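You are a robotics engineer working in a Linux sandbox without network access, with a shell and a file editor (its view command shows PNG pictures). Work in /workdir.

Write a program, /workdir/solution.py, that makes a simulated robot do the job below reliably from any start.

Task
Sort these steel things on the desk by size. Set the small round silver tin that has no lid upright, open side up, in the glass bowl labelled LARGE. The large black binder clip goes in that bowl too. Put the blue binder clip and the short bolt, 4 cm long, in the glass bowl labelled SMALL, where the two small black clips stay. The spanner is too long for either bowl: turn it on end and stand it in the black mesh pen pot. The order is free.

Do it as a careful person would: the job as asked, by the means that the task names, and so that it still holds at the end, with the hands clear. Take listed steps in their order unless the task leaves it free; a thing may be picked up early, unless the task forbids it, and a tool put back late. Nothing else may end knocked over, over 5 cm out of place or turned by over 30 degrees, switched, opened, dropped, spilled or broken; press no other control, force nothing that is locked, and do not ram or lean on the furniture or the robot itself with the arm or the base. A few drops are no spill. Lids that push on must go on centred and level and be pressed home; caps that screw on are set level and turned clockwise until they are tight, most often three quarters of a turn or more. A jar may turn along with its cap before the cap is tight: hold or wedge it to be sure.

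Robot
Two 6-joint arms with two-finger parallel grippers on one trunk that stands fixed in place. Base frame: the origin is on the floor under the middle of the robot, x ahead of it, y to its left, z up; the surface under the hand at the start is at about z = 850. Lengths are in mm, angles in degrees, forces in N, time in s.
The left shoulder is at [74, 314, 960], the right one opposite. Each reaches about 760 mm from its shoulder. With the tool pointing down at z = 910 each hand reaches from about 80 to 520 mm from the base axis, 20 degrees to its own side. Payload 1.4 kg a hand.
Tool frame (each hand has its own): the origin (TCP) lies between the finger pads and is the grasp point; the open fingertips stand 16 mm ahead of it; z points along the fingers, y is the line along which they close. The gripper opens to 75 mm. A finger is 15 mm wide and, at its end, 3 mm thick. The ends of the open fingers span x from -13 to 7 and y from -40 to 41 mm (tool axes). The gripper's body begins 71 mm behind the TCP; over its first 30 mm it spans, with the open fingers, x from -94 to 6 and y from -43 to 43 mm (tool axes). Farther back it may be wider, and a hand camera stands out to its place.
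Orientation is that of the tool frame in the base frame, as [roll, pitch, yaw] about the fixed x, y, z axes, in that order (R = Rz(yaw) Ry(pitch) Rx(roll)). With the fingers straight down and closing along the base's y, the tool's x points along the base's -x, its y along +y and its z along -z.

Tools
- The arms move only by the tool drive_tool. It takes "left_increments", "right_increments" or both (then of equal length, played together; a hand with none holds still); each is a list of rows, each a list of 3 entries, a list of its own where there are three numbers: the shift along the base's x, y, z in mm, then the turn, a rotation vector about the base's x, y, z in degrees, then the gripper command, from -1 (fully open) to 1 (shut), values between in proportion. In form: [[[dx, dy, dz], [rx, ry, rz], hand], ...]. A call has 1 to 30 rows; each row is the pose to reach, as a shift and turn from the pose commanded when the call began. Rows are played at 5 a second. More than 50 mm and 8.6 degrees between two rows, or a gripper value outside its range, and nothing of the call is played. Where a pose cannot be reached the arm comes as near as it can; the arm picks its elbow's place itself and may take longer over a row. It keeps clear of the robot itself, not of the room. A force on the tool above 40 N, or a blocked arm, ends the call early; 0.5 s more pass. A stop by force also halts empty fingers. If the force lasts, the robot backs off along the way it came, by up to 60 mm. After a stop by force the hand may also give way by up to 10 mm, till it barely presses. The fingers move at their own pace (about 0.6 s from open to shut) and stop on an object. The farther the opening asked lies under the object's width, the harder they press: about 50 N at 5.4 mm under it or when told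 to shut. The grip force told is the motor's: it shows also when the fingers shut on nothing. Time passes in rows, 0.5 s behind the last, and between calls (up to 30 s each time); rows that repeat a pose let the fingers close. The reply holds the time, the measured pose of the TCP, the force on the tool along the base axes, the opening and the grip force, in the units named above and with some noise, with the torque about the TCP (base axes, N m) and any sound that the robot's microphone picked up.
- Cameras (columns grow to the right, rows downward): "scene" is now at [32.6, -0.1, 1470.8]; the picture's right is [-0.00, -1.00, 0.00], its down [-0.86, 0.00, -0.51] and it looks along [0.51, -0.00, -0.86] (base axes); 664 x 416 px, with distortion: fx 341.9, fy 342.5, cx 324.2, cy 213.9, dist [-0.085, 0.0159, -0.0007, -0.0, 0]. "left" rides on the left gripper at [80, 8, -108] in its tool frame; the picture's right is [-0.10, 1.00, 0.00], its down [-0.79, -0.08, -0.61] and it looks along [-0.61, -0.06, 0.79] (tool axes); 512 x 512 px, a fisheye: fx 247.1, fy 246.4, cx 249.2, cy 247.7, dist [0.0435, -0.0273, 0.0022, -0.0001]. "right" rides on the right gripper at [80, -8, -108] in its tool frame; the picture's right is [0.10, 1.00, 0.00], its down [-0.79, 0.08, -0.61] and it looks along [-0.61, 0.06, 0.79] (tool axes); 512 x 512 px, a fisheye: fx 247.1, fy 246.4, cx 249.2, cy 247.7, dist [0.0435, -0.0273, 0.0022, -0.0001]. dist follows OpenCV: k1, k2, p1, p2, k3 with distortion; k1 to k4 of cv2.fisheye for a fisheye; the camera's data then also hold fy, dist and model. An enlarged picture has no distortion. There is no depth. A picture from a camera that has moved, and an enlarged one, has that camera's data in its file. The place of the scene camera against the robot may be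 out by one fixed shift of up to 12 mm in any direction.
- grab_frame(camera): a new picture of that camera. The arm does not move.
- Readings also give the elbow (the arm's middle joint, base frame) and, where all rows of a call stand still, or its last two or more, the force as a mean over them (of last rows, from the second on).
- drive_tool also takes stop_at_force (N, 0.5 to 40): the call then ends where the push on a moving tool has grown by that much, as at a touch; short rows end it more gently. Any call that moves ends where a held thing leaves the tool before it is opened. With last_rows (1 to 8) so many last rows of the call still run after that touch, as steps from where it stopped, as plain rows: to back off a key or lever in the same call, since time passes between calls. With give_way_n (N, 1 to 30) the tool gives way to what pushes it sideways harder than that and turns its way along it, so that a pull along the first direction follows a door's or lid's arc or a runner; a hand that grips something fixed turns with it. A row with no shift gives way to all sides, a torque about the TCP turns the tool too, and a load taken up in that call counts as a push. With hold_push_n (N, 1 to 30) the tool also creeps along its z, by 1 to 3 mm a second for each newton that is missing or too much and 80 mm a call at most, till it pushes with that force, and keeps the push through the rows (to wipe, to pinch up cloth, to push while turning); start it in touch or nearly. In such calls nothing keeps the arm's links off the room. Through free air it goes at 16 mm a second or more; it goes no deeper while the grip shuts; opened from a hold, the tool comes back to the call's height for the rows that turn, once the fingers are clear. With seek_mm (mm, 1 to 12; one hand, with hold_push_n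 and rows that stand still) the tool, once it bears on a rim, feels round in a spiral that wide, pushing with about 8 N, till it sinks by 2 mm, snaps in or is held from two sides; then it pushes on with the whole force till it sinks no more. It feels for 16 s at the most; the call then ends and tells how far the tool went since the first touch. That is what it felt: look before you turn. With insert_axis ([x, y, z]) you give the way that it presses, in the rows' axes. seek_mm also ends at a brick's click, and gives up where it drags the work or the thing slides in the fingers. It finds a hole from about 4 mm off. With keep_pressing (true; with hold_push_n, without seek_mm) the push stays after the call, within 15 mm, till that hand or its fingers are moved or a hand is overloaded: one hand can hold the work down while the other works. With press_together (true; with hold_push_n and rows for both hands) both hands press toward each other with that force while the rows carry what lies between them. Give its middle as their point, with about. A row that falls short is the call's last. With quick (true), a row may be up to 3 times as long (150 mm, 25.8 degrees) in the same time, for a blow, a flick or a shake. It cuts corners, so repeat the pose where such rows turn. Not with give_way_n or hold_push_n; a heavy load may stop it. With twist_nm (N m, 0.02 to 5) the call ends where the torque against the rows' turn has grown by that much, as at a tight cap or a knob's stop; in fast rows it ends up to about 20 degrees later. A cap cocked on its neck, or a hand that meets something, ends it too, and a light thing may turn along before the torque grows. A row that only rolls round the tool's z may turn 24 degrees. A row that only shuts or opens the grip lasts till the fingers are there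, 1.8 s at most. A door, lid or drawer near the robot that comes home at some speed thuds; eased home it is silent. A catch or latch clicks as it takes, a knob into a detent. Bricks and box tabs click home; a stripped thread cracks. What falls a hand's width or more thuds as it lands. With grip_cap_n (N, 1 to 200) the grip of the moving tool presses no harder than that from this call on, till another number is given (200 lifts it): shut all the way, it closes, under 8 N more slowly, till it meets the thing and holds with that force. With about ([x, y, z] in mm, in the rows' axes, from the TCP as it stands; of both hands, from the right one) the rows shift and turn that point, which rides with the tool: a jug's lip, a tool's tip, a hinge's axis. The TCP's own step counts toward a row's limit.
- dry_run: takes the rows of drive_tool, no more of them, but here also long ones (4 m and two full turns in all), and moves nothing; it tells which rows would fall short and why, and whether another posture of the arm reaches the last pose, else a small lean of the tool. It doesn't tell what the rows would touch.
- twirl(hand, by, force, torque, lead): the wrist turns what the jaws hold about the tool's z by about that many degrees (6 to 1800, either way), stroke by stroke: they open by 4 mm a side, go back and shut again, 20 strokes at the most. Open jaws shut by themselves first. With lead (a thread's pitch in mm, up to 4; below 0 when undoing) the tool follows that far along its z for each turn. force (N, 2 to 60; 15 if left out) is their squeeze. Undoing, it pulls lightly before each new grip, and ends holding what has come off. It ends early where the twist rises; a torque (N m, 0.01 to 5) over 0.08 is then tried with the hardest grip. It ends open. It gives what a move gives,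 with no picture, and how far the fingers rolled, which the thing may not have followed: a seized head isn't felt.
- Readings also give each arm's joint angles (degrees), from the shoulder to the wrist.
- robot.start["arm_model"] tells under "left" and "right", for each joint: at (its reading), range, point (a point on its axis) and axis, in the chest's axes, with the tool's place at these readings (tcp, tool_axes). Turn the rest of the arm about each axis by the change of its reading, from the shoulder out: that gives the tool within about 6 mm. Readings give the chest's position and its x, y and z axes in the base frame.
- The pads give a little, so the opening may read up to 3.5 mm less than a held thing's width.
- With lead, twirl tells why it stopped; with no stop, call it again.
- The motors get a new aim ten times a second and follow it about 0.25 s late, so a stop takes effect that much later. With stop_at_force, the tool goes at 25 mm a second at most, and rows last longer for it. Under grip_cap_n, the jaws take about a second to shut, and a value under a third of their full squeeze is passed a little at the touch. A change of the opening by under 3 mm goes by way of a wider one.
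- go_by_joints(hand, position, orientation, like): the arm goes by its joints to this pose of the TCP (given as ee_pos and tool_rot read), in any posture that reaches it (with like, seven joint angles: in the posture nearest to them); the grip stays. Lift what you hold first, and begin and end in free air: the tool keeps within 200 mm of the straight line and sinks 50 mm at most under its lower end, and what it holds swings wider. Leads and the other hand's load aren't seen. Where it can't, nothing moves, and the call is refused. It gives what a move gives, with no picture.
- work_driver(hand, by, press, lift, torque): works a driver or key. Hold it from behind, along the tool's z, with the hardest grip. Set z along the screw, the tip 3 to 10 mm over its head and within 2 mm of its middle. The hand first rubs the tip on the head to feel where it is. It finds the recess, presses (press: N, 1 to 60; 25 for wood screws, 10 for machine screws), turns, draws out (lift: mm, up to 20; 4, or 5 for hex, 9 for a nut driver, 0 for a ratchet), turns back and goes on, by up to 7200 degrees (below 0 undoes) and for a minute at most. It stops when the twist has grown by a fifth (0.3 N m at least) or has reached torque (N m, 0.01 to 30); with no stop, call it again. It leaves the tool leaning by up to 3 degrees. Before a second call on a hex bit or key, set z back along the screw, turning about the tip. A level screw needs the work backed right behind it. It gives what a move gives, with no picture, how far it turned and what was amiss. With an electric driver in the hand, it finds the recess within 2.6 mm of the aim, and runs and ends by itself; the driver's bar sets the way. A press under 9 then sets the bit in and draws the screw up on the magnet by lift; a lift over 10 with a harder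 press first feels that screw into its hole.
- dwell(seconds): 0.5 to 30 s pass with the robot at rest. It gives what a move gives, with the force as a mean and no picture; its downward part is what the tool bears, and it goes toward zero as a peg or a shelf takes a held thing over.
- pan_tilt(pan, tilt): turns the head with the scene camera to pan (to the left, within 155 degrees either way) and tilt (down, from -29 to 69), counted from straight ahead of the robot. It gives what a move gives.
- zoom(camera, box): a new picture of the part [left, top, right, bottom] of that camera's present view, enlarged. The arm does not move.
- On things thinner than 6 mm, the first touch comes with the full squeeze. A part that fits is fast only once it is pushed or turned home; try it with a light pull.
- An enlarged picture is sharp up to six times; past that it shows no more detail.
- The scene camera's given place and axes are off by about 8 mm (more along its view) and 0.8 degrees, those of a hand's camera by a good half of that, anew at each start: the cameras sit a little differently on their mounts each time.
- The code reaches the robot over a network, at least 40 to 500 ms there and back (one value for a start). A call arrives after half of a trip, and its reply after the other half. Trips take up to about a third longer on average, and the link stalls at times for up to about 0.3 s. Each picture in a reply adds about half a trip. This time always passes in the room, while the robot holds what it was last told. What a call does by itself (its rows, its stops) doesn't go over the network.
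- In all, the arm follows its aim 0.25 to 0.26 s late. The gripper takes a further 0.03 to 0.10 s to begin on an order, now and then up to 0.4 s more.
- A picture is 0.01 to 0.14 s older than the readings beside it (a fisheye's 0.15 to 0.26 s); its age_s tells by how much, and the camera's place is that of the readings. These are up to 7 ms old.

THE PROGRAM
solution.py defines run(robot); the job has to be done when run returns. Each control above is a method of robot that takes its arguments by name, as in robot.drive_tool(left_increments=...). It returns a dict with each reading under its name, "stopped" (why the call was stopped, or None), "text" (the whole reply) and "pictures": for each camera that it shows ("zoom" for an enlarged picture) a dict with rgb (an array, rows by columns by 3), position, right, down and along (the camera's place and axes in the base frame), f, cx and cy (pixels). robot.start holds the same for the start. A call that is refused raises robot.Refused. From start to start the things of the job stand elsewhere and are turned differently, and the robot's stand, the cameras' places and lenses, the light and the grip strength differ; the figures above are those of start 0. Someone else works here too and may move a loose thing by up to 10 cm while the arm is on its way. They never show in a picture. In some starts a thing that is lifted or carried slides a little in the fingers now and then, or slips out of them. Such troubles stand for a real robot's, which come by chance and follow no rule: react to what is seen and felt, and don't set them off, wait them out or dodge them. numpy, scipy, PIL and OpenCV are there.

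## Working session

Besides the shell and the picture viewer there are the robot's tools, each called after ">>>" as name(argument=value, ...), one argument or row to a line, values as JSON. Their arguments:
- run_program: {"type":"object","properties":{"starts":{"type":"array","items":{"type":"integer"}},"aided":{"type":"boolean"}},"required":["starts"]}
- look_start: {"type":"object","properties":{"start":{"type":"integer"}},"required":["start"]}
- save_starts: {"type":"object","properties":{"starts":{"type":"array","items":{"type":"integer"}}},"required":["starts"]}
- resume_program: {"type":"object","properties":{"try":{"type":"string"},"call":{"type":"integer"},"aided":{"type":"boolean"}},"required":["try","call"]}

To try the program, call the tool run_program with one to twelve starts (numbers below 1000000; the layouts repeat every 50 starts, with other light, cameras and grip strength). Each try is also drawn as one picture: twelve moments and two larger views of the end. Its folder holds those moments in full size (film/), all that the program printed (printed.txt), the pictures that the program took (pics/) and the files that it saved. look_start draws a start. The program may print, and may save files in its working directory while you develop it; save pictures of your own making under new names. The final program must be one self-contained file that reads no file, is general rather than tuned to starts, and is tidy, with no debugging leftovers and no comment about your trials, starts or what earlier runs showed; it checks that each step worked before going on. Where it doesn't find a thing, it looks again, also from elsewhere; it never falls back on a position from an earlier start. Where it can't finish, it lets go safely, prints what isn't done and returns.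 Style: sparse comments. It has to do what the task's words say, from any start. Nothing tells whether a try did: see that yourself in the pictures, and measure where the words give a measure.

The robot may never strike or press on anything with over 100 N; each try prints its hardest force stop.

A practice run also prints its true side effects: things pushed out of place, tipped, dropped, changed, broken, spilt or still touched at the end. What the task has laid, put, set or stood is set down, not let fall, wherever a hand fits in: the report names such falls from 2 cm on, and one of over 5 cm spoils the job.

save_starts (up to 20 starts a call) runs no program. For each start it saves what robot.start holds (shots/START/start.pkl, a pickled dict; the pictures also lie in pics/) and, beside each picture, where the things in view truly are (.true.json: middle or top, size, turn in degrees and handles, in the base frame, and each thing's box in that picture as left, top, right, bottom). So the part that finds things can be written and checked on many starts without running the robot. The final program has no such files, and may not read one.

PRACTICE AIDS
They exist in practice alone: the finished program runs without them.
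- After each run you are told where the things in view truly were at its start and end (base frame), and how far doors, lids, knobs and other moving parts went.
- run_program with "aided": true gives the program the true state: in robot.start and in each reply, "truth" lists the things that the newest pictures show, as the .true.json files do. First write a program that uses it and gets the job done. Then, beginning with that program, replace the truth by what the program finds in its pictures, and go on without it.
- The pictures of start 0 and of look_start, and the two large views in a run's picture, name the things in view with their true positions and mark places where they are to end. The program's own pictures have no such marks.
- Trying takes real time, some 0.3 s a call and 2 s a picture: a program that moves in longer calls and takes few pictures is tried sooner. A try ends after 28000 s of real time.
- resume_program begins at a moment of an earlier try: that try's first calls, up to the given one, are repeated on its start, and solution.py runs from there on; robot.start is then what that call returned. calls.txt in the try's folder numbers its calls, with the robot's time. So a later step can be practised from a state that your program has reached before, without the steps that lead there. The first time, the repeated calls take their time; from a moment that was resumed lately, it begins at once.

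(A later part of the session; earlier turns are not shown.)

```bash
cd /workdir; cat src/p3_desk.py src/p5_plan.py
```

```text
# ---------------------------------------------------------------- the desk

LEAST_FIT = {"tin": 0.42, "large clip": 0.42, "blue clip": 0.35, "spanner": 0.3, "bolt": 0.22}
# what shows that a thing is in its vessel: the fit of the tin, and the area that each other thing changes
SIGNS = {"tin": 0.38, "large clip": 400, "blue clip": 180, "bolt": 140, "spanner": 150}


class Contents:
    """What a picture from above shows in a bowl."""

    def __init__(self, view, bowl):
        grid, level = Grid.around(bowl.at, 80, 0.5), DESK + 11
        plan = Plan(grid, *view.flatten(grid, level), view.eye)
        rim = np.zeros(grid.shape, np.uint8)
        line = cast(circle(bowl.at + RIMS["bowl"][1] * UP, RIMS["bowl"][0], 90), view.eye, level)
        width = 6 * (view.eye[2] - level) / (view.eye[2] - DESK - RIMS["bowl"][1])
        cv2.polylines(rim, [np.rint(grid.cells(line)).astype(np.int32)], True, 1, int(width / grid.step))
        label = cv2.morphologyEx(np.uint8(plan.layers["pink"] > 0.5), cv2.MORPH_CLOSE, np.ones((13, 13)))
        self.inside = plan.valid & (rim == 0) & ~grow(label, 4) & grid.cover([circle(bowl.at, 42)])
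        self.colours, self.cell = blur(np.log(plan.rgb + 20), 1.2), grid.step ** 2
        black, blue = (opened((plan.layers[colour] > 0.5) & self.inside, size) for colour, size in (("dark", 7), ("blue", 4)))
        contrast = cv2.morphologyEx(plan.bright, cv2.MORPH_GRADIENT, np.ones((5, 5)))
        covered = black | blue | opened((contrast > 0.45) & self.inside, 4)
        _, parts, stats, _ = cv2.connectedComponentsWithStats(np.uint8(grow(covered, 2)))
        covered &= stats[parts, cv2.CC_STAT_AREA] * self.cell > 150
        raised = view.moved(np.pad(-6.5 * UP, (0, 3)))
        self.tin = match(Plan(grid, *raised.flatten(grid), raised.eye), "tin", bowl.at, 28, [0.0])
        self.tin.at = self.tin.at + 6.5 * UP
        mouth = Grid.around(self.tin.at, 16, 0.5)
        shades = blur(np.log(view.flatten(mouth, self.tin.at[2] + self.tin.height)[0].mean(2) + 8), 1.2)
        self.hollow = np.ptp(np.percentile(shades[mouth.cover([circle(self.tin.at, 16)])], (4, 96))) > 0.28
        self.black, self.at, self.obstacles = black.sum() * self.cell, bowl.at, []
        if self.tin.score > SIGNS["tin"]:
            self.obstacles.append(self.tin)
            covered &= ~grow(grid.cover(cast(hull, view.eye, level) for hull in self.tin.hulls()), 6)
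        self.obstacles.append(Heap(grid, covered, 18))
        keep("inspect", view, bowl, self.tin)  #D

    def placed(self, at):
        """The things as obstacles, with the bowl at a new place."""
        obstacles = copy.deepcopy(self.obstacles)
        for obstacle in obstacles:
            obstacle.at = obstacle.at + at - self.at
        return obstacles

    def change(self, before):
        """The area that looks different from an earlier picture."""
        both, slack = self.inside & before.inside, np.ones((5, 5))
        now = self.colours - np.median((self.colours - before.colours)[both], 0)
        change = np.maximum(now - cv2.dilate(before.colours, slack), cv2.erode(before.colours, slack) - now).max(2)
        return opened((change > 0.17) & both, 4).sum() * self.cell


class Desk:
    """What is known of the desk: its map, the vessels, the loose things and the clutter."""

    def __init__(self, robot):
        self.robot, self.error = robot, None
        self.grid = Grid((260, -620), (820, 620), 1.0)
        self.vessels, self.things, self.clutter, self.foreign = {}, {}, [], {}
        self.edge = self.whole = self.view = self.atlas = None
        self.filled = False

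    def standing(self):
        """The vessels, and the room that the spanner takes once it is in the pot."""
        return [*self.vessels.values(), *([Thing("filled pot", self.vessels["pot"].at)] if self.filled else [])]

    def obstacles(self):
        return [*self.standing(), *self.things.values(), *self.clutter]

    def depth(self, points):
        return points[..., 0] - self.edge[0] - self.edge[1] * points[..., 1]

    def enlarge(self, point, half_angle):
        """An enlarged picture of the scene camera around a point."""
        half = half_angle * self.whole.focal[0] * np.array([1, 0.625])
        middle = np.clip(self.whole.project(np.array(point, float)), half, np.array(self.whole.blind.shape[::-1]) - half)
        box = [int(value) for value in (*(middle - half), *(middle + half))]
        return View(self.robot.zoom(camera="scene", box=box)["pictures"]["zoom"])

    def plan(self, view, grid, hidden=()):
        """A top view of the desk alone, without what the given things cover."""
        rgb, valid = view.flatten(grid)
        covered = grid.cover(cast(hull, view.eye) for thing in hidden for hull in thing.hulls())
        return Plan(grid, rgb, valid & (self.depth(grid.points()) > 1.5) & ~grow(covered, 1.5 / grid.step), view.eye)

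    def measure(self, view, guess, shift, span):
        """A thing's place and heading, within shift and span of a guess."""
        hidden = [thing for thing in (*self.standing(), *self.things.values()) if thing.kind != guess.kind]
        reach = guess.reach + shift + 2 * guess.height + 25
        for step, fineness in ((1.0, 1.0), (0.5, 0.25)):
            plan = self.plan(view, Grid.around(guess.at, reach, step), hidden)
            guess = match(plan, guess.kind, guess.at, shift, headings(guess.kind, guess.yaw, span, fineness))
            shift, span = 2.5, 200 / guess.reach
        return guess

    def find_vessels(self, view, reaches):
        """The two bowls and the pot, or None."""
        plan, found = Plan(self.grid, *view.flatten(self.grid), view.eye), []
        for kind, count, least in (("bowl", 2, 0.55), ("pot", 3, 0.42)):
            for fit in sorted((fit_rim(view, rim, reaches) for rim in find_rims(plan, kind, 4)), key=lambda v: -v.score):
                apart = all(np.linalg.norm(fit.at - other.at) > 75 for other in found)
                if fit.score > least and fit.seen > 0.5 and apart and len(found) < count:
                    found.append(fit)
            if len(found) < count:
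                return None
        return found

    def pot_change(self):
        """The area in and over the pot that looks different from the map."""
        room = Thing("filled pot", self.vessels["pot"].at)
        view = self.enlarge(room.at + 110 * UP, 0.2).moved(self.error)
        grid = Grid.around(cast(room.at + 110 * UP, view.eye), 170, 1.0)
        (now, seen), (before, known) = view.flatten(grid), self.view.flatten(grid)
        change = blur(np.log((now + 20) / (before + 20)), 1.0)
        change = np.abs(change - np.median(change[seen & known], 0)).max(2)
        keep("pot", view, room)  #D
        return opened((change > 0.3) & seen & known & grid.cover(cast(hull, view.eye) for hull in room.hulls()), 4).sum()

    def find_things(self, view, kinds):
        """Searches a view for the given kinds. What else lay on the desk when a thing was first found is not that thing."""
        plan = self.plan(view, self.grid, [*self.standing(), *self.things.values()])
        back = max(vessel.at[0] for vessel in self.vessels.values()) + 90
        for kind in sorted(kinds, key=list(LEAST_FIT).index):
            fits = sorted(search(plan, kind, back), key=lambda fit: np.linalg.norm(fit.at - self.vessels["pot"].at) / 3000 - fit.score)
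            note("search", kind, [(f.at[:2].round().tolist(), round(f.score, 2), round(f.stray, 2)) for f in fits if f.score > 0.7 * LEAST_FIT[kind]], level=2)  #D
            for fit in fits:
                if fit.score > LEAST_FIT[kind] and clearance(fit.at[None], self.foreign.get(kind, [])) > 3:
                    self.things[kind] = self.measure(view, fit, 4, 10)
                    plan.exclude(self.things[kind].hulls(), 3)
                    break
        return plan

    def scan(self):
        return stitch([self.enlarge((x, y, DESK), 0.27) for x in (400, 600) for y in (-330, 0, 330)])

    def aim_camera(self):
        """Finds a place for the head from which it sees the three vessels, and levels its camera on them."""
        for pan, tilt in ((0, 53), (0, 46), (12, 57), (-12, 57)):
            self.robot.pan_tilt(pan=pan, tilt=tilt)
            self.robot.dwell(seconds=0.5)
            self.whole = View(self.robot.grab_frame(camera="scene")["pictures"]["scene"])
            view = self.scan()
            vessels = self.find_vessels(view, (8, 5, 5))
            if vessels:
                self.error = level(view, vessels)
                return view
        raise Setback("the bowls and the pot were not found")

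    def survey(self, kinds):
        """Maps the desk anew; the arms have to be out of the way."""
        view = (self.aim_camera() if self.error is None else self.scan()).moved(self.error)
        vessels = self.find_vessels(view, (8, 4, 2, 2)) or self.find_vessels(view, (8, 5, 5))
        if not vessels:
            raise Setback("a bowl or the pot was not found")
        right, left = sorted(vessels[:2], key=lambda bowl: bowl.at[1])
        self.view, self.vessels, self.things = view, {"left": left, "right": right, "pot": vessels[2]}, {}
        plan = Plan(self.grid, *view.flatten(self.grid), view.eye)
        self.edge = self.edge or front_edge(plan, vessels)
        self.atlas = Atlas(plan, self.depth(self.grid.points()), vessels)
        plan = self.find_things(view, kinds)
        plan.exclude([hull for thing in (*vessels, *self.things.values()) for hull in thing.hulls()], 8)
        odd = (plan.layers["any"] > 0.5) & plan.valid & (self.depth(self.grid.points()) > 6)
        self.clutter = [Heap(self.grid, opened(odd, 4), 45)]
        self.foreign = dict.fromkeys(self.things, self.clutter) | self.foreign
        keep("survey", view, *vessels, *self.things.values())  #D


# ---------------------------------------------------------------- planning

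HOPELESS = 500


class Load:
    """A thing as it sits in the hand, in the tool frame."""

    def __init__(self, thing, p, R):
        shape = SHAPES[thing.kind]
        self.kind, self.width, self.source = thing.kind, shape.width, None
        self.axes = R.T @ turn(thing.yaw * UP)
        self.origin = R.T @ (thing.at - p)
        self.points = np.float32(self.local(shape.points))
        self.solid = self.points[shape.solid][::2]
        self.hulls = [self.local(part) for part in (*shape.parts, *shape.wires)]
        self.centre = self.local(shape.height / 2 * UP)
        self.foot = self.local(np.array([np.sign(self.centre @ self.axes[:, 0]) * shape.reach, 0, 4]))

    def local(self, points):
        return points @ self.axes.T + self.origin


class Move:
    """A pose at which the fingers shut on a load, open, or begin a stroke."""

    def __init__(self, p, R, opening, cost, load=None):
        self.p, self.R, self.opening, self.cost, self.load, self.stroke = p, R, opening, cost, load, None


def crowding(gap, wanted):
    """The cost of keeping less than the wanted gap."""
    return 2 * np.maximum(wanted - gap, 0) + 15 * np.maximum(0.4 * wanted - gap, 0) + 1000 * (gap < 0.5)


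def strain(spare):
    return 1.5 * np.maximum(10 - spare, 0) + 1000 * (spare < 2.5)


def hand_gaps(p, R, openings, obstacles):
    """The clearance of the hand from the obstacles, and of its body from the desk."""
    gaps = np.zeros(len(p))
    for opening in np.unique(openings):
        hand, chosen = hand_points(opening), np.broadcast_to(openings == opening, len(p))
        points = carried(hand, p[chosen], R[chosen])
        gaps[chosen] = np.minimum(clearance(points, obstacles), points[:, hand[:, 2] < -30, 2].min(1) - DESK - 4)
    return gaps


def stand_off(R, opening):
    """How far the TCP is above the desk when a fingertip touches it."""
    return -16 * R[:, 2, 2] + np.maximum(-7 * R[:, 2, 0], 4 * R[:, 2, 0]) + np.abs(R[:, 2, 1]) * opening / 2


def plan_grasps(arm, thing, obstacles):
    """Ways to take a thing from the desk, the best first."""
    shape, round_thing = SHAPES[thing.kind], thing.kind == "tin"
    most = {"tin": 0, "bolt": 28}.get(thing.kind, 14)
    headings, skews = np.arange(0, 360, 15 if round_thing else 180), np.arange(-most, most + 1, 7)
    heading, skew, pitch, roll, grip, play = combinations(
        headings, skews, (-10, 0, 8, 16, 24, 32, 40), (-15, -10, -5, 0, 5, 10, 15), shape.grips, (13, 20, 28))
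    R, opening = attitude(thing.yaw + heading + skew, pitch, roll), np.minimum(shape.width + play, STROKE)
    lowest = stand_off(R, opening) + 7 * round_thing
    ahead = np.minimum((lowest - 0.55 * shape.flank) / -R[:, 2, 2], 14)
    p = (thing.placed(np.outer(grip, [1, 0, 0])) - R[:, :, 2] * ahead[:, None]) * [1, 1, 0] + np.outer(DESK + lowest, UP)
    miss = np.abs(R[:, 2, 1]) * (opening + shape.width) / 2
    cost = 0.7 * np.abs(skew) + 0.8 * np.abs(roll) + 25 * np.maximum(miss - 0.45 * shape.flank, 0)
    cost += 0.1 * np.abs(pitch - (6 if thing.kind == "spanner" else 16)) + 0.7 * np.maximum(pitch - 26, 0)
    cost += strain(arm.solve(p, R)[1]) + 2 * (0 < grip) * (grip < 10)
    order = np.argsort(cost)[:(cost < 1000).sum()]
    keep = np.concatenate([order[pitch[order] == value][:260] for value in np.unique(pitch)])
    p, R, opening, cost = p[keep], R[keep], opening[keep], cost[keep]
    others = [obstacle for obstacle in obstacles if obstacle is not thing]
    cost += crowding(hand_gaps(p, R, opening, others), 12) + crowding(hand_gaps(p, R, opening, [thing]), 10) / 2
    moves, styles = [], set()
    for k, source in zip(np.argsort(cost), keep[np.argsort(cost)]):
        style = (0 if round_thing else heading[source], pitch[source], grip[source] > 0)
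        if cost[k] < HOPELESS and style not in styles:
            styles.add(style)
            aligned = Thing(thing.kind, p[k], thing.yaw + skew[source])
            aligned.at = thing.placed(np.array([grip[source], 0, 0])) - turn(aligned.yaw * UP)[:, 0] * grip[source]
            moves.append(Move(p[k], R[k], opening[k], cost[k], Load(aligned, p[k], R[k])))
    return moves


def reachable(arm, R, anchor, point):
    """Those attitudes in which the arm can bring a point of the tool near a place."""
    return R[arm.solve(point - R @ anchor, R)[1] > 0]


def cheapest(arm, p, R, opening, cost, obstacles, wanted, limit):
    """Adds the costs of the hand's clearance and of the arm's posture, and picks the best pose under a limit."""
    best = None
    for batch in np.array_split(np.argsort(cost), len(cost) // 250 + 1)[:8]:
        batch = batch[cost[batch] < limit]
        if not len(batch):
            break
        gaps = hand_gaps(p[batch], R[batch], opening, obstacles)
        total = cost[batch] + crowding(gaps, wanted)
        viable = total < limit
        if viable.any():
            total[viable] += strain(arm.solve(p[batch[viable]], R[batch[viable]])[1])
        k = total.argmin()
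        if total[k] < limit:
            best, limit = Move(p[batch[k]], R[batch[k]], opening, total[k]), total[k]
            best.gap = gaps[k]  #D
    return best


def room_opposite(arm, bowl, spots, obstacles):
    """For each spot in a bowl, what it would cost to lay a clip on the far side of the floor from it."""
    costs = []
    for away in unit(bowl.at - spots):
        heading = np.degrees(np.arctan2(away[1], away[0]))
        R = attitude(*combinations(heading + np.array([-25, 0, 25, 155, 180, 205]), (0, 12, 22, 32, 42), (-10, 0, 10)))
        p = bowl.at + 18 * away + 28 * UP - 14 * R[:, :, 2]
        move = cheapest(arm, p, R, 38, np.zeros(len(p)), obstacles, 8, 50)
        costs.append(25 if move is None else move.cost / 2)
    return np.array(costs)


def plan_set_down(arm, load, bowl, contents, obstacles, limit):
    """Where to let go of a small thing: low over the bowl's floor and clear of what lies there."""
    opening = round(load.width + 6)
    obstacles = [Thing("wall", bowl.at), *(obstacle for obstacle in obstacles if obstacle is not bowl)]
    if load.kind == "tin":
        heading, tilt = combinations(np.arange(0, 360, 10), (-8, 0, 8, 16))
        R = turn(np.outer(heading, UP)) @ load.axes.T @ turn(np.outer(tilt, [0, -1, 0]))
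        spots = circle(bowl.at, 10.5, 12)
        cost = room_opposite(arm, bowl, spots, obstacles)
    else:
        R = attitude(*combinations(np.arange(0, 360, 20), (0, 12, 22, 32, 42, 52), (-20, -10, 0, 10, 20)))
        spots = np.vstack([bowl.at, circle(bowl.at, 9, 6), circle(bowl.at, 16, 12), circle(bowl.at, 22, 16), circle(bowl.at, 26, 16)])
        cost = 0.15 * np.linalg.norm(spots - bowl.at, axis=1)
    R = reachable(arm, R, load.centre, bowl.at + 15 * UP)
    if not len(R):
        return None
    R, spots, cost = np.repeat(R, len(spots), 0), np.tile(spots, (len(R), 1)), np.tile(cost, len(R))
    tips = block((-4, 7), np.outer((-1, 1), (load.width / 2, opening / 2 + 3)).ravel(), [16])
    p, solid = spots - R @ load.centre, load.solid
    points = carried(np.vstack([solid, tips, load.points[::3]]), p, R)
    radius = np.linalg.norm(points[..., :2] - np.float32(bowl.at[:2]), axis=2)
    lift = (DESK + np.interp(radius + 2, *PROFILES["bowl"]) - points[..., 2]).max(1) + 1.5
    points[..., 2] += lift[:, None]
    beside = clearance(points[:, :len(solid) + len(tips)] * np.float32([1, 1, 0]) + np.float32(DESK + 8) * np.float32(UP), contents)
    for _ in range(5):
        step = np.clip(1.5 * (1 - clearance(points, contents)), 0, 6)
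        lift, points[..., 2] = lift + step, points[..., 2] + step[:, None]
    p, near = p + lift[:, None] * UP, clearance(points, contents)
    floor = DESK + np.interp(np.linalg.norm(spots - bowl.at, axis=1) + 6, *PROFILES["bowl"])
    fall = (p + R @ load.centre)[:, 2] - floor - 1.5 - SHAPES[load.kind].height / 2
    cost = cost + 20 * np.abs(R[:, 2, 1]) + crowding(49 - radius.max(1), 6)
    if load.kind == "tin":
        cost += 1.5 * np.degrees(np.arccos(np.minimum(R[:, 2] @ load.axes[:, 2], 1)))
    wanted = 3 if load.kind == "large clip" else 8
    cost += 4 * np.maximum(wanted - beside, 0) + 0.8 * np.maximum(wanted - near, 0) + 1000 * (near < 0)
    move = None
    for extra in (0, 5, 10, 17, 25, 34):
        drop = (1 + (load.kind == "tin")) * (fall + extra) + 3 * np.maximum(fall + extra - 16, 0) + 1000 * (fall + extra > 42)
        move = cheapest(arm, p + extra * UP, R, opening, cost + drop, obstacles, 10, move.cost if move else limit) or move
    if move is not None:  #D
        k = (np.abs(p - move.p)[:, :2].sum(1) + np.abs(R - move.R).sum((1, 2))).argmin(); move.info = (fall[k] + move.p[2] - p[k, 2], beside[k], near[k], *(spots[k] - bowl.at)[:2])  #D
    return move


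def plan_stand(arm, load, pot, obstacles, limit):
    """Where to let go of the spanner: its foot on the pot's floor, its shaft leaning close to the rim."""
    down = unit(load.foot - load.centre)
    upright = Rotation.align_vectors([-UP], [down])[0].as_matrix()
    heading, toward, lean = combinations(np.arange(0, 360, 10), np.arange(0, 360, 30), (5, 11))
    side = turn(np.outer(toward, UP))
    R = turn(side[:, :, 1] * lean[:, None]) @ turn(np.outer(heading, UP)) @ upright
    p = pot.at + 4 * UP + side[:, :, 0] * np.where(lean > 8, 4, 12)[:, None] - R @ load.foot
    shaft = carried(load.points, p, R)
    radius = np.linalg.norm(shaft[..., :2] - pot.at[:2], axis=2) * (shaft[..., 2] < DESK + pot.height + 2)
    cost = crowding(35 - radius.max(1), 8)
    cost += 4 * (1 - (side[:, :, 0] * R[:, :, 2]).sum(1)) + strain(arm.solve(p, R)[1])
    hiding = R[:, :, 2] @ unit((pot.at - arm.desk.view.eye) * [1, 1, 0])
    cost += 40 * np.maximum(hiding - 0.65, 0)
    viable = cost < limit
    p, R, cost = p[viable], R[viable], cost[viable]
    cost += crowding(np.min([hand_gaps(p + shift, R, 45, obstacles) for shift in retreat(R)[1:4]], 0), 12)
    return cheapest(arm, p, R, 45, cost, obstacles, 18, limit)


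def plan_release(arm, load, vessel, contents, obstacles, limit=HOPELESS):
    if vessel.kind == "pot":
        return plan_stand(arm, load, vessel, obstacles, limit)
    return plan_set_down(arm, load, vessel, contents, obstacles, limit)


def plan_transfer(arms, thing, vessel, contents, obstacles, failed):
    """The arm, grasp and release that together cost the least; attitudes that have failed are shunned."""
    options = [(grasp, arm) for arm in arms for grasp in plan_grasps(arm, thing, obstacles)]
    for grasp, _ in options:
        grasp.cost += sum(max(30 - np.linalg.norm(turn_between(grasp.R, R)), 0) for R in failed)
    others, best, least = [obstacle for obstacle in obstacles if obstacle is not thing], None, HOPELESS
    for count, (grasp, arm) in enumerate(sorted(options, key=lambda option: option[0].cost)[:40]):
        if grasp.cost + 2 * count + 4 > least:
            break
        release = plan_release(arm, grasp.load, vessel, contents, others, least - grasp.cost)
        if release is not None:
            best, least = (arm, grasp, release), grasp.cost + release.cost
    return best


def plan_nudge(arms, thing, desk, length=42, opening=6):
    """The arm and the move by which the fingertips push a thing over the desk into the open."""
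    obstacles, shape, best, least = desk.obstacles(), SHAPES[thing.kind], None, HOPELESS
    others, points = [obstacle for obstacle in obstacles if obstacle is not thing], thing.placed(shape.points)
    R = attitude(*combinations(np.arange(0, 360, 15), (0, 12, 24, 36), (-24, -12, 0, 12, 24)))
    for way, offset in itertools.product(circle([0, 0, 0], 1, 24), (0, -0.7, 0.7)):
        gaps = clearance(points + np.outer(np.linspace(0, length, 5), way)[:, None], others)
        if gaps.min() < min(gaps[0], 5) - 1 or gaps[-1] < min(gaps[0] + 5, FAR) or desk.depth(points + length * way).min() < 20:
            continue
        spot = thing.placed(np.array([offset * shape.points[shape.solid, 0].max(), 0, 0]))
        behind = np.where(np.abs((spot - points) @ np.cross(UP, way)) < 9, (spot - points) @ way, 0)
        p = (spot - (behind.max() + 10) * way - 16 * R[:, :, 2]) * [1, 1, 0] + np.outer(DESK + stand_off(R, opening), UP)
        stroke = (behind.max() - behind[shape.solid].max() + 6 + length) * way
        cost = crowding(gaps[-1], FAR) + 10 * (1 + way[0]) + 20 * np.abs(R[:, 2, 1]) + 20 * abs(offset)
        cost += crowding(np.min([hand_gaps(p + part * stroke, R, opening, others) for part in (0.5, 1)], 0), 8)
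        for arm in arms:
            move = cheapest(arm, p, R, opening, cost + strain(arm.solve(p + stroke, R)[1]), obstacles, 8, least)
            if move is not None:
                move.stroke, best, least = stroke, (arm, move), move.cost
    return best
```

```bash
cd /workdir; cat src/p2_vision.py; cat dev/devhead.py; ls runs | tail -20
```

```text
# ---------------------------------------------------------------- vision

class View:
    """A picture with its camera; blind marks the pixels that do not show the room."""

    def __init__(self, picture):
        self.rgb = picture["rgb"]
        self.eye = np.array(picture["position"], float)
        axes = np.column_stack([picture["right"], picture["down"], picture["along"]])
        self.axes = Rotation.from_matrix(axes).as_matrix()
        self.focal = np.array([picture["f"], picture.get("fy", picture["f"])], float)
        self.middle = np.array([picture["cx"], picture["cy"]], float)
        self.lens = np.array(picture.get("dist", np.zeros(5)), float)
        self.fisheye = picture.get("model") == "fisheye"
        self.bright = np.log(self.rgb.mean(2, dtype=np.float32) + 8)
        self.blind = np.zeros(self.bright.shape, np.uint8)
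        if self.fisheye:
            inside = np.zeros_like(self.blind)
            fill_hull(inside, np.argwhere(blur(self.bright, 2) > np.log(40))[:, ::-1], 1)
            self.blind[grow(inside == 0, 6)] = 1

    def moved(self, error, pivot=None):
        """The same picture with its camera shifted by error[:3] and turned by error[3:]."""
        pivot = self.eye if pivot is None else pivot
        other, rotation = copy.copy(self), turn(error[3:])
        other.eye, other.axes = pivot + error[:3] + rotation @ (self.eye - pivot), rotation @ self.axes
        return other

    def project(self, points):
        local, k = (points - self.eye) @ self.axes, self.lens
        if self.fisheye:
            radius = np.hypot(local[..., 0], local[..., 1]) + 1e-9
            angle = np.arctan2(radius, local[..., 2])
            a2 = np.minimum(angle, 1.25) ** 2
            flat = local[..., :2] * (angle * (1 + a2 * (k[0] + a2 * (k[1] + a2 * (k[2] + a2 * k[3])))) / radius)[..., None]
        else:
            flat = local[..., :2] / np.maximum(local[..., 2:], 1e-3)
            if k.any():
                r2 = np.minimum((flat ** 2).sum(-1, keepdims=True), 2.5)
                flat = flat * (1 + r2 * (k[0] + r2 * k[1]) + 2 * (flat @ k[3:1:-1])[..., None]) + r2 * k[3:1:-1]
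        return flat * self.focal + self.middle

    def hide(self, hulls, margin):
        mask = np.zeros_like(self.blind)
        for points in hulls:
            dense = np.vstack([points, (points[:, None] + points[None]).reshape(-1, 3) / 2])
            dense = dense[unit(dense - self.eye) @ self.axes[:, 2] > 0.2]
            if len(dense):
                fill_hull(mask, self.project(dense), 1)
        self.blind = self.blind | grow(mask, margin)

    def shows(self, pixels):
        return map_coordinates(self.blind, [pixels[..., 1], pixels[..., 0]], order=0, cval=1) == 0

    def flatten(self, grid, height=DESK):
        """The picture laid onto a level plane, and where that is valid."""
        points = grid.points(height)
        pixels = self.project(points).astype(np.float32)
        shrink = grid.step * self.focal[0] / np.linalg.norm(points.mean((0, 1)) - self.eye)
        source = self.rgb.astype(np.float32)
        rgb = cv2.remap(blur(source, 0.35 * shrink) if shrink > 1.3 else source, pixels, None, cv2.INTER_LINEAR)
        valid = cv2.remap(self.blind, pixels, None, cv2.INTER_NEAREST, borderValue=1) == 0
        return rgb, ~grow(~valid, 1) & (unit(points - self.eye)[..., 2] < -0.2)


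def smooth_over(image, weight, sigma):
    """A wide blur that leaves out the pixels without weight."""
    size, shrink = weight.shape[::-1], max(1.0, sigma / 3)
    small = tuple(max(2, int(n / shrink)) for n in size)
    stack = np.dstack([image * (weight[..., None] if image.ndim == 3 else weight), weight]).astype(np.float32)
    stack = blur(cv2.resize(stack, small, interpolation=cv2.INTER_AREA), sigma / shrink)
    mean = image[weight > 0].mean(0) if weight.any() else 0
    result = cv2.resize((stack[..., :-1] + 1e-3 * mean) / (stack[..., -1:] + 1e-3), size, interpolation=cv2.INTER_LINEAR)
    return result.astype(np.float32)


def edge_field(image, floor):
    """Edge strength and direction, the same for light on dark as for dark on light."""
    gx, gy = (cv2.Sobel(image, cv2.CV_32F, *order, scale=0.125) for order in ((1, 0), (0, 1)))
    return np.dstack([gx * gx - gy * gy, 2 * gx * gy]) / (gx * gx + gy * gy + floor ** 2)[..., None]


class Plan:
    """A top view that tells how each pixel stands out from the wood around it."""

    def __init__(self, grid, rgb, valid, eye):
        self.grid, self.rgb, self.valid, self.eye = grid, rgb, valid, eye
        log = np.log(rgb + 6)
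        self.bright = log.mean(2)
        tone = np.dstack([self.bright, blur(log[..., 2] - log[..., 0], 0.6 / grid.step),
                          blur(log[..., 0] - log[..., 1], 0.6 / grid.step)])
        warm = valid & (tone[..., 1] <= np.percentile(tone[valid][:, 1], 60)) if valid.any() else ~valid
        wood = np.median(tone[warm], 0)
        for limit in (0.13, 0.08, 0.07):
            off = np.abs(tone - wood)
            wood = smooth_over(tone, valid & (off[..., 0] < 0.45) & (off[..., 1:].max(2) < limit), 14 / grid.step)
        light, cool, red = np.moveaxis(tone - wood, 2, 0)
        dark = np.clip((-light - 0.4) / 0.35, 0, 1)
        grey = np.maximum(np.clip((cool - 0.05) / 0.1, 0, 1), np.clip((light - 0.15) / 0.15, 0, 1))
        blue = np.clip((cool + red - 0.28) / 0.14, 0, 1) * np.clip((cool - 0.42) / 0.16, 0, 1)
        self.layers = {"dark": dark * (1 - blue), "blue": blue, "pink": np.clip((red - 0.2) / 0.1, 0, 1),
                       "steel": grey * (1 - blue) * np.clip((light + 1.2) / 0.3, 0, 1)}
        self.layers["any"] = np.maximum.reduce([dark, grey, self.layers["pink"]])

    def exclude(self, hulls, margin):
        self.valid = self.valid & ~grow(self.grid.cover(cast(h, self.eye) for h in hulls), margin / self.grid.step)


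def stencil(thing, eye, step):
    """Masks of how the thing looks from eye on a raster centred on it."""
    shape = SHAPES[thing.kind]
    flat = [[cast(thing.placed(points), eye) for points in group]
            for group in (shape.parts, shape.wires, shape.faces, shape.holes)]
    reach = np.abs(np.vstack(sum(flat, []))[:, :2] - thing.at[:2]).max(0) + 9
    grid = Grid.around(thing.at, reach, step)
    body, face, hole = (grid.cover(flat[k]) for k in (0, 2, 3))
    wire = np.zeros(grid.shape, np.uint8)
    cv2.polylines(wire, [np.round(grid.cells(w) * 16).astype(np.int32) for w in flat[1]], False, 1,
                  max(1, round(1.2 / step)), shift=4)
    wire = (wire > 0) & ~body
    beside = cv2.distanceTransform(np.uint8(~body), cv2.DIST_L2, 3) * step * ~(grow(wire, 2 / step) | hole)
    border, margin = (beside > 1.2) & (beside < 3.6), (beside >= 3.6) & (beside < 8)
    edges = edge_field(blur((body * 1.0 + face).astype(np.float32), max(0.7, 0.6 / step)), 0.15 * step) * ~hole[..., None]
    return body & ~hole, border, margin, wire, edges.astype(np.float32)


def match(plan, kind, centre, shift, yaws):
    """The best fit of a thing's outline within shift of centre, over the given headings."""
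    grid, shape = plan.grid, SHAPES[kind]
    slant = np.linalg.norm((centre - plan.eye)[:2]) / (plan.eye[2] - DESK - shape.height)
    reach = int((1.15 * shape.reach + (slant + 0.6) * shape.height + shift + 12) / grid.step)
    middle = np.rint(grid.cells(centre)).astype(int)
    window = np.float32([[1, 0, reach - middle[0]], [0, 1, reach - middle[1]]])

    def crop(image):
        return cv2.warpAffine(np.float32(image), window, (2 * reach + 1,) * 2, flags=cv2.INTER_NEAREST)

    valid = crop(plan.valid)
    colour, anything = crop(plan.layers[shape.colour]) * valid, crop(plan.layers["any"]) * valid
    edges = edge_field(blur(crop(plan.bright), max(0.7, 0.5 / grid.step)), 0.04 * grid.step)
    edges = np.float32(edges * ~grow(valid == 0, 2)[..., None])
    span, best = int(np.ceil(shift / grid.step)), Thing(kind, centre, 0.0, -1.0)

    def total(image, mask):
        rows, columns = mask.shape[0] // 2 + span, mask.shape[1] // 2 + span
        part = image[reach - rows:reach + rows + 1, reach - columns:reach + columns + 1]
        return cv2.matchTemplate(part, np.float32(mask), cv2.TM_CCORR)

    for yaw in yaws:
        body, border, margin, wire, outline = stencil(Thing(kind, grid.place(middle), yaw), plan.eye, grid.step)
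        if max(body.shape) // 2 + span > reach:
            continue
        seen = total(valid, body) / body.sum()
        score = total(colour, body) / body.sum() + total(edges, outline) / np.linalg.norm(outline, axis=2).sum()
        score /= np.maximum(seen, 0.7)
        for layer, ring in ((colour, border), (anything, margin)):
            score -= total(layer, ring) / np.maximum(total(valid, ring), 0.3 * ring.sum())
        if wire.any():
            score += 0.4 * total(anything + 0.3 * (1 - valid), wire) / wire.sum() - 0.25
        _, top, _, cell = cv2.minMaxLoc(score / 2)
        if top > best.score:
            best = Thing(kind, grid.place(middle + np.array(cell) - span), yaw, top)
            best.seen = seen[cell[1], cell[0]]
    return best


def headings(kind, around=0.0, span=180.0, fineness=1.0):
    if kind == "tin":
        return [0.0]
    step = fineness * 150 / SHAPES[kind].reach
    count = int(np.ceil(span / step))
    return around + np.arange(-count, count + (span < 180)) * span / count


def search(plan, kind, back):
    """Likely places of a thing in a plan, up to x = back."""
    shape, step = SHAPES[kind], plan.grid.step
    area = stencil(Thing(kind, DESK * UP), 1e4 * UP, 1.0)[0].sum()
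    mask = ((plan.layers[shape.colour] > 0.5) & plan.valid).astype(np.uint8)
    _, labels, stats, _ = cv2.connectedComponentsWithStats(cv2.morphologyEx(mask, cv2.MORPH_CLOSE, np.ones((5, 5))))
    found = []
    for label, (left, top, width, height, size) in enumerate(stats[1:], 1):
        centre = plan.grid.place([left + width / 2, top + height / 2])
        if 0.2 * area < size * step ** 2 < area + 4500 and max(width, height) * step < 300 and centre[0] < back:
            spare = max(width, height) * step / 2 - (shape.reach if kind == "spanner" else 0)
            thing = match(plan, kind, centre, abs(spare) + 12, headings(kind, fineness=2))
            covered = grow(plan.grid.cover(cast(hull, plan.eye) for hull in thing.hulls()), 3 / step)
            thing.stray = ((labels == label) & ~covered).sum() * step ** 2 / area  #D
            if shape.colour != "steel":
                thing.score -= 0.5 * min(((labels == label) & ~covered).sum() * step ** 2 / area, 1)
            found.append(thing)
    return found


def rim_points(view, vessel, reach, count=90):
    """Where the dark line of a rim lies: model points, pixels, normals, and the share in view."""
    radius, height, width = RIMS[vessel.kind]
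    points = circle(vessel.at + height * UP, radius, count)
    pixels = view.project(points)
    tangent = unit(np.roll(pixels, -1, 0) - np.roll(pixels, 1, 0))
    normal = tangent[:, ::-1] * [1, -1]
    scale = view.focal[0] / np.linalg.norm(points.mean(0) - view.eye)
    line, reach = max(width * scale, 1.6), max(reach * scale, 1.5)
    flank = int(round(2 * line))
    offsets = np.arange(-int(2 * reach) - flank - 1, int(2 * reach) + flank + 2) / 2
    probes = pixels[:, None] + offsets[:, None] * normal[:, None]
    profile = np.mean([map_coordinates(view.bright, np.moveaxis(probes + k * tangent[:, None], 2, 0)[::-1],
                                       order=1, mode="nearest") for k in (-1, 0, 1)], 0)
    profile = gaussian_filter1d(profile, line / 2, axis=1)
    before, after = profile[:, :-2 * flank], profile[:, 2 * flank:]
    depth = 0.6 * np.minimum(before, after) + 0.2 * (before + after) - profile[:, flank:-flank]
    peak = depth[:, 1:-1].argmax(1) + 1
    a, b, c = (depth[np.arange(count), peak + k] for k in (-1, 0, 1))
    offset = offsets[flank + peak] + 0.25 * np.clip((a - c) / (a - 2 * b + c - 1e-9), -1, 1)
    visible = view.shows(probes[:, [0, len(offsets) // 2, -1]]).all(1) & (view.eye[2] > points[0, 2] + 10)
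    good = visible & (b > 0.12) & (b >= np.maximum(a, c))
    return points[good], (pixels + offset[:, None] * normal)[good], normal[good] / scale, visible.mean()


def fit_rim(view, vessel, reaches=(8, 4, 2, 2)):
    """The vessel moved onto its rim in the picture; its score is the share of the visible rim found."""
    vessel = Thing(vessel.kind, vessel.at)
    for reach in reaches:
        points, pixels, normals, vessel.seen = rim_points(view, vessel, reach)
        if len(points) < 10:
            vessel.score = 0.0
            return vessel
        centre = vessel.at + RIMS[vessel.kind][1] * UP

        def misfit(x):
            moved = points + [x[0], x[1], 0] + (points - centre) * x[2] / 50
            return np.append(((view.project(moved) - pixels) * normals).sum(1), x * [0.02, 0.02, 0.5])

        fit = least_squares(misfit, np.zeros(3), loss="cauchy", f_scale=reach / 4)
        vessel.at = vessel.at + [*fit.x[:2], 0]
        vessel.score = (np.abs(fit.fun[:-3]) < 1.2).sum() / (90 * vessel.seen)
    return vessel


def find_rims(plan, kind, count):
    """Candidate places of a kind of vessel, from the round dark lines in a plan."""
    radius, height, width = RIMS[kind]
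    step, zoom = plan.grid.step, (plan.eye[2] - DESK) / (plan.eye[2] - DESK - height)
    size = 2 * int(width * zoom / step) + 3
    lines = np.minimum(cv2.morphologyEx(plan.bright, cv2.MORPH_BLACKHAT, np.ones((size, size))), 0.5) * plan.valid
    rows, columns = np.indices((2 * int((radius * zoom + 14) / step) + 1,) * 2)
    distance = np.hypot(rows - rows.mean(), columns - columns.mean()) * step
    votes = np.full(lines.shape, -1, np.float32)
    for stretch in (0.955, 0.97, 0.985, 1.0, 1.015, 1.03, 1.045):
        off = distance - radius * zoom * stretch
        ring, outside = np.abs(off) < 1.2, np.abs(off - 6) < 1.5
        votes = np.maximum(votes, cv2.filter2D(lines, -1, (ring / ring.sum() - outside / outside.sum()).astype(np.float32)))
    found = []
    for _ in range(count):
        cell = cv2.minMaxLoc(votes)[3]
        cv2.circle(votes, cell, int(25 / step), -1, -1)
        found.append(Thing(kind, cast(plan.grid.place(cell), plan.eye, DESK + height) - height * UP))
    return found


def grain(bright, mask, scale):
    """Band-passed brightness with its contrast evened out."""
    mask = mask.astype(np.float32)
    near, far = (blur(bright * mask, s) / (blur(mask, s) + 1e-4) for s in (scale, 3.5 * scale))
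    detail = (near - far) * mask
    return detail / np.sqrt(blur(detail * detail, 4 * scale) + 0.006 ** 2)


def stitch(tiles):
    """Joins enlarged pictures of one camera into a single view that looks straight down."""
    grid, total, weight = Grid((240, -640), (840, 640), 0.7), 0, 0
    for tile in tiles:
        rgb, valid = tile.flatten(grid)
        share = np.minimum(cv2.distanceTransform(valid.astype(np.uint8), cv2.DIST_L2, 3), 40) ** 2
        total, weight = total + rgb * share[..., None], weight + share
    eye = tiles[0].eye
    focal, (column, row) = (eye[2] - DESK) / grid.step, grid.cells(eye)
    view = View({"rgb": total / (weight[..., None] + 1e-6), "position": eye, "right": (1, 0, 0), "down": (0, -1, 0),
                 "along": (0, 0, -1), "f": focal, "fy": -focal, "cx": column, "cy": row})
    view.blind[weight == 0] = 1
    return view


def level(view, vessels):
    """The error in the camera's height and tilt, from the known sizes of the rims."""
    x = np.zeros(3 + 2 * len(vessels))

    def unpack(x):
        return np.array([0, 0, x[0], x[1], x[2], 0]), np.pad(x[3:].reshape(-1, 2), ((0, 0), (0, 1)))

    for reach in (5, 3, 2, 1.5):
        error, shifts = unpack(x)
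        rims = [rim_points(view.moved(error), Thing(v.kind, v.at + shift), reach, 180) for v, shift in zip(vessels, shifts)]

        def misfit(trial):
            error, moved = unpack(trial)
            camera = view.moved(error)
            parts = [((camera.project(points + shift) - pixels) * normals).sum(1)
                     for (points, pixels, normals, _), shift in zip(rims, moved - shifts)]
            return np.concatenate(parts + [trial[:3] * [0.01, 0.15, 0.15]])

        x = least_squares(misfit, x, loss="cauchy", f_scale=reach / 5).x
    return unpack(x)[0]


def front_edge(plan, vessels):
    """The line x = offset + slope * y of the desk's front edge."""
    points = plan.grid.points()
    x, y = points[0, :, 0], points[:, 0, 1]
    step = gaussian_filter1d(plan.bright, 1.5 / plan.grid.step, axis=1, order=1)
    step *= ~grow(~plan.valid, 8) & (x < min(v.at[0] for v in vessels) - 50)
    rows, best = np.flatnonzero(np.abs(y) < 400)[::4], (-1.0, 0.0, 0.0)
    for slope in np.linspace(-0.06, 0.06, 41):
        columns = np.rint(np.arange(len(x)) + slope * y[rows, None] / plan.grid.step).astype(int)
        profile = np.median(step[rows[:, None], np.clip(columns, 0, len(x) - 1)], 0)
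        best = max(best, (profile.max(), x[profile.argmax()], slope))
    return best[1:]


class Atlas:
    """The desk as the scene camera sees it, against which the hand cameras are placed."""

    def __init__(self, plan, depth, vessels):
        self.plan, self.vessels, self.bright = plan, vessels, blur(plan.bright, 0.8)
        self.usable = plan.valid & (depth > -8) & (plan.grid.points()[..., 0] < max(v.at[0] for v in vessels) + 50)
        self.bare = self.usable & ~grow((blur(plan.layers["any"], 1.0) > 0.4) & (depth > 8), 5)

    def overlay(self, view, step, known):
        """The map and the picture on one raster, and where each is fit for comparing."""
        centre = view.eye + view.axes[:, 2] * [80, 80, 0]
        grid = Grid.around(centre, min(300, 2 * (view.eye[2] - DESK)), step)
        points = grid.points()
        rgb, seen = view.flatten(grid)
        seen &= (unit(points - view.eye)[..., 2] < -0.42) & (rgb.min(2) < 250)
        cells = self.plan.grid.cells(points).astype(np.float32)
        for mask, eye in ((seen, view.eye), (known := cv2.remap(known * np.uint8(1), cells, None, 0) > 0, self.plan.eye)):
            mask &= ~grow(grid.cover(cast(hull, eye) for v in self.vessels for hull in v.hulls()), 6 / step)
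        return points, cv2.remap(self.bright, cells, None, cv2.INTER_LINEAR), known, np.log(rgb + 6).mean(2), seen

    def locate(self, views, shift=60, step=4):
        """The views, each shifted to where it fits the map best, the best first."""
        fits, span = [], int(shift / step)
        for view in views:
            _, mapped, known, pictured, seen = self.overlay(view, step, self.usable)
            a, b = np.pad(grain(mapped, known, 1.2), span), grain(pictured, seen, 1.2)
            overlap = cv2.matchTemplate(np.pad(known, span).astype(np.float32), seen.astype(np.float32), cv2.TM_CCORR)
            _, top, _, cell = cv2.minMaxLoc(cv2.matchTemplate(a, b, cv2.TM_CCORR) / np.sqrt(overlap + 500))
            fits.append((top, view.moved(np.pad((np.array(cell) - span) * float(step), (0, 4)))))
        return [view for _, view in sorted(fits, key=lambda fit: -fit[0])]

    def register(self, view, step=2):
        """The view moved onto the map by wood grain and rims, the information on its pose, and the fit."""
        for scale, reach in ((4, 6), (3, 5), (2, 4), (1.4, 3), (1, 2), (1, 1.5), (1, 1.5)):
            points, mapped, known, pictured, seen = self.overlay(view, step, self.usable if scale > 1.5 else self.bare)
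            both = known & seen
            a, b = grain(mapped, both, scale), grain(pictured, both, scale)
            inner = ~grow(~both, 1)
            if inner.sum() < 800:
                return view, None, 0.0
            rays = points[inner] - view.eye
            motion = np.concatenate([np.broadcast_to(np.eye(3), (len(rays), 3, 3)),
                                     np.radians(np.cross(np.eye(3), rays[:, None]))], 1)
            motion = motion[..., :2] - motion[..., 2:] * (rays[:, :2] / rays[:, 2:])[:, None]
            slope = (motion @ np.dstack(np.gradient((a + b) / (2 * step))[::-1])[inner][..., None])[..., 0]
            weight = 1 / (1 + 4 * blur((b - a) ** 2, 3 * scale)[inner]) ** 2 / (1.8 * scale ** 2)
            rims = [rim_points(view, vessel, reach, 60)[:3] for vessel in self.vessels]
            rim, pixels, normals = (np.vstack(part) for part in zip(*rims))
            off = [((view.moved(e).project(rim) - pixels) * normals).sum(1) for e in np.eye(7, 6, -1) * 0.01]
            slope = np.vstack([slope, (np.column_stack(off[1:]) - off[0][:, None]) / 0.01])
            weight = np.append(weight, 1.5 / (1 + (3 * off[0] / reach) ** 2))
            information = slope.T @ (slope * weight[:, None]) + 0.01 * np.eye(6)
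            view = view.moved(np.linalg.solve(information, slope.T @ (weight * np.append((b - a)[inner], -off[0]))))
        return view, information, np.corrcoef(a[inner], b[inner])[0, 1]


# ---- development only
import pickle, time, traceback, os
_LOG = open('dev.txt', 'w'); _KEPT = []; _REC = []; _T0 = time.process_time()
np.set_printoptions(linewidth=200, suppress=True, precision=1)
def note(*a, level=1):
    print(('#%d ' % len(_REC)) + ' ' * 6 * (level - 1), *a, file=_LOG, flush=True)
def describe(m):
    a = Rotation.from_matrix(m.R @ DOWNWARD).as_euler('ZXY', degrees=True)
    return 'c%.0f ypr(%.0f %.0f %.0f) o%.0f' % (m.cost, a[0], -a[2], a[1], m.opening) + (' gap%.0f' % m.gap if hasattr(m, 'gap') else '') + (' ' + str(np.array(m.info)) if hasattr(m, 'info') else '')
def keep(tag, view, *more):
    v = copy.copy(view); v.rgb = cv2.imencode('.png', np.clip(view.rgb + 0.0, 0, 255).round().astype(np.uint8))[1]; v.bright = None; v.blind = np.packbits(v.blind > 0)
    _KEPT.append((tag, len(_REC), vars(v), [vars(m) if isinstance(m, Thing) else None for m in more]))
def truth_check(job):
    note('survey', {k: v.at[:2].round().tolist() for k, v in job.desk.vessels.items()}, {k: (v.at[:2].round().tolist(), round(float(v.yaw)), round(v.score, 2)) for k, v in job.desk.things.items()})
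class Recorder:
    def __init__(s, robot):
        s.r = robot; s.start = robot.start; s.Refused = robot.Refused
        import builtins
        def pr(*a, **k):
            builtins.print(*a, **k)
            if 'file' not in k: builtins.print('#%d !!' % len(_REC), *a, file=_LOG, flush=True)
        globals()['print'] = pr
    def __getattr__(s, name):
        def call(**k):
            try: r = getattr(s.r, name)(**k)
            except s.Refused as e:
                _REC.append((name, k, str(e))); raise
            c = {a: b for a, b in r.items() if a != 'pictures'}
            c['pictures'] = {a: {**p, 'rgb': cv2.imencode('.png', p['rgb'])[1]} for a, p in r.get('pictures', {}).items()}
            _REC.append((name, k, c)); return r
        return call
    def finish(s):
        note('cpu', round(time.process_time() - _T0), 'clock', [r[2].get('clock') for r in _REC if isinstance(r[2], dict) and 'clock' in r[2]][-1])
        pickle.dump((s.start, _REC, _KEPT), open('rec.pkl', 'wb'))
_run = run
def run(robot):
    try: _run(robot)
    except Exception:
        note(traceback.format_exc()); pickle.dump((robot.start, _REC, _KEPT), open('rec.pkl', 'wb')); raise
011_start63
012_start51
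013_start51
014_start51
015_start102
015_start103
015_start104
015_start105
015_start106
015_start107
016_start104
016_start105
016_start108
016_start109
016_start110
016_start112
017_start113
017_start114
017_start115
017_start116
```

```bash
cd /workdir; cat dev/lg.sh; bash dev/lg.sh 017_start113 | cut -c1-220 | tail -70
```

```text
#!/bin/bash
grep -v -e refit -e '   lower' -e 'search' -e ' rest' -e ' near ' -e ' look ' -e ' vessel ' -e ' tips' runs/$1/dev.txt | sed "s/np.float64//g; s/'//g"
#159    sign tin 0.6699973654732181
#167  survey {left: [515.0, 191.0], right: [523.0, -53.0], pot: [516.0, 74.0]} {large clip: ([516.0, 278.0], -1, 0.78), blue clip: ([432.0, -188.0], 136, 0.69), spanner: ([380.0, 96.0], -82, 0.61), bolt: ([386.0, -169.0]
#167  nudge large clip left c19 ypr(-0 36 0) o6 gap9 [41.6 24.   0. ]
#175    seen [0.5 1.5] 0.0 0.74 1.0
#189    down 1.2 [0.4 0.4 1.2] [-0.  -0.5 -0.1]
#199 !! Looking again: the large clip had to be pushed into the open.
#213  survey {left: [515.0, 191.0], right: [523.0, -53.0], pot: [516.0, 74.0]} {large clip: ([548.0, 282.0], -1, 0.73), blue clip: ([432.0, -189.0], 136, 0.69), spanner: ([380.0, 96.0], -82, 0.61), bolt: ([386.0, -170.0]
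#213  pick large clip left c30 ypr(-8 16 -5) o45 -> c42 ypr(-120 12 10) o38 gap6 [18.1  5.5  1.  18.4 18.4]
#221    seen [0.5 1.5] 0.0 0.76 1.0
#237    down -1.0 [ 0.6  1.3 -1. ] [ 0.1 -0.5 -0. ]
#238    width 31.2
#247    rim left [-0.8 -0.2] 0.96 0.63
#260    set c42 ypr(-120 12 10) o38 gap6 [18.1  5.5  1.  18.4 18.4] -0.1 [-1.3  0.7 -0.1] [-0.   0.3  0.1] 31.2
#270    rim left [ 0.6 -0.6] 0.96 1.0
#270    inspect left 0.44 738.75
#270    sign large clip 1141.25
#278  survey {left: [515.0, 191.0], right: [523.0, -53.0], pot: [516.0, 74.0]} {blue clip: ([432.0, -188.0], 136, 0.69), spanner: ([380.0, 96.0], -82, 0.61), bolt: ([386.0, -169.0], 99, 0.54)}
#278  pick blue clip right c3 ypr(-44 -10 0) o47 -> c22 ypr(-40 42 0) o25 gap10 [ 15.5  15.4   5.5  18.4 -18.4]
#287    seen [ 1. -1.] 0.0 0.7 1.0
#300    down 1.5 [ 1.2 -0.6  1.5] [-0.1 -0.4 -0.1]
#301    width 18.7
#305 !! DROP blue clip way 0.59 [ 504. -132.  983.]
#309 !!   landed [([529.0, -140.0, 854.0], 3)] 0.0
#309 !! Looking again: dropped on purpose.
#322  survey {left: [515.0, 191.0], right: [523.0, -53.0], pot: [516.0, 74.0]} {blue clip: ([507.0, -134.0], 149, 0.69), spanner: ([380.0, 96.0], -82, 0.61), bolt: ([386.0, -170.0], 99, 0.54)}
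#322  pick blue clip right c51 ypr(-31 -0 10) o32 -> c22 ypr(-40 42 0) o25 gap10 [ 13.2  15.1   2.2  18.4 -18.4]
#331    seen [ 1.  -0.5] 0.0 0.72 1.0
#349    down 0.4 [-0.1  0.2  0.4] [-0.1 -0.2 -0.1]
#350    width 18.3
#359    rim right [ 1.1 -0.2] 0.86 0.93
#372    set c23 ypr(-20 42 0) o25 gap11 [13.2 12.3  1.1 24.  -9.9] -0.8 [-1.1 -0.2 -0.8] [-0.1  0.4  0. ] 18.3
#383    rim right [-0.3  0.5] 0.73 1.0
#383    inspect right 0.14 420.5
#383    sign blue clip 861.75
#391  survey {left: [515.0, 191.0], right: [523.0, -53.0], pot: [516.0, 74.0]} {spanner: ([380.0, 96.0], -83, 0.61), bolt: ([386.0, -170.0], 99, 0.54)}
#391  pick bolt right c2 ypr(99 16 0) o35 -> c28 ypr(-20 42 -10) o13 gap6 [ 12.9   9.    8.9   0.  -26. ]
#399    seen [ 1.5 -3.5] -3.1 0.5 1.0
#411    down 1.7 [-0.2  1.7  1.7] [ 0.2 -0.4  0.1]
#412    width 5.5
#416 !! DROP bolt way 0.61 [ 461. -132.  990.]
#420 !!   landed [([513.0, -175.0, 854.0], 172)] 0.4
#420 !! Looking again: dropped on purpose.
#433  survey {left: [515.0, 191.0], right: [523.0, -53.0], pot: [516.0, 74.0]} {spanner: ([380.0, 96.0], -82, 0.61), bolt: ([492.0, -168.0], 77, 0.51)}
#433  pick bolt right c2 ypr(77 16 0) o35 -> c28 ypr(-20 42 -10) o13 gap6 [ 12.9   9.    8.9   0.  -26. ]
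#442    seen [ 0.5 -6.5] -3.0 0.43 1.0
#457    down 0.1 [0.9 1.  0.1] [ 0.1 -0.5 -0. ]
#458    width 5.5
#467    rim right [ 1.8 -0.1] 0.78 0.89
#477    set c28 ypr(-20 42 -10) o13 gap6 [ 12.9   9.    8.9   0.  -26. ] -1.4 [-1.2  0.4 -1.4] [0.1 0.2 0. ] 5.5
#488    rim right [-0.7  0.7] 0.8 1.0
#488    inspect right 0.17 409.75
#488    sign bolt 910.75
#496  survey {left: [515.0, 191.0], right: [523.0, -53.0], pot: [516.0, 74.0]} {spanner: ([380.0, 96.0], -83, 0.61)}
#496  nudge spanner left c13 ypr(-90 36 0) o6 gap5 [-12.4 -46.4   0. ]
#501 !! Looking again: the rim of a bowl is not where it was.
#514  survey {left: [515.0, 191.0], right: [523.0, -53.0], pot: [516.0, 74.0]} {spanner: ([380.0, 96.0], -83, 0.61)}
#514  pick spanner left c0 ypr(-83 8 0) o41 -> c2 ypr(-40 87 4) o45 gap19
#522    seen [-2.  0.] 0.4 0.72 0.97
#536    down 1.3 [-0.5  0.5  1.3] [-0.   0.   0.1]
#537    width 14.0
#539 !! Looking again: the left arm stopped: stopped in row 11 (left hand): the held thing left the tool; the commanded pose is now the measured one.
#552  survey {left: [515.0, 191.0], right: [523.0, -53.0], pot: [516.0, 74.0]} {spanner: ([374.0, 77.0], -82, 0.62)}
#552  pick spanner left c0 ypr(-82 8 0) o41 -> c2 ypr(-40 87 4) o45 gap19
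#560    seen [-2.5  0.5] 1.2 0.73 0.96
#574    down 0.9 [ 1.6 -0.2  0.9] [-0.5 -0.5  0.1]
#575    width 14.0
#586    rim pot [0. 0.] 0.0 0.0
#606    set c2 ypr(-40 87 4) o45 gap19 -0.8 [ 0.9  0.4 -0.8] [-0.4 -1.2  0. ] 14.0
#613    sign spanner 1710
#613  cpu 104 clock 905.3
```

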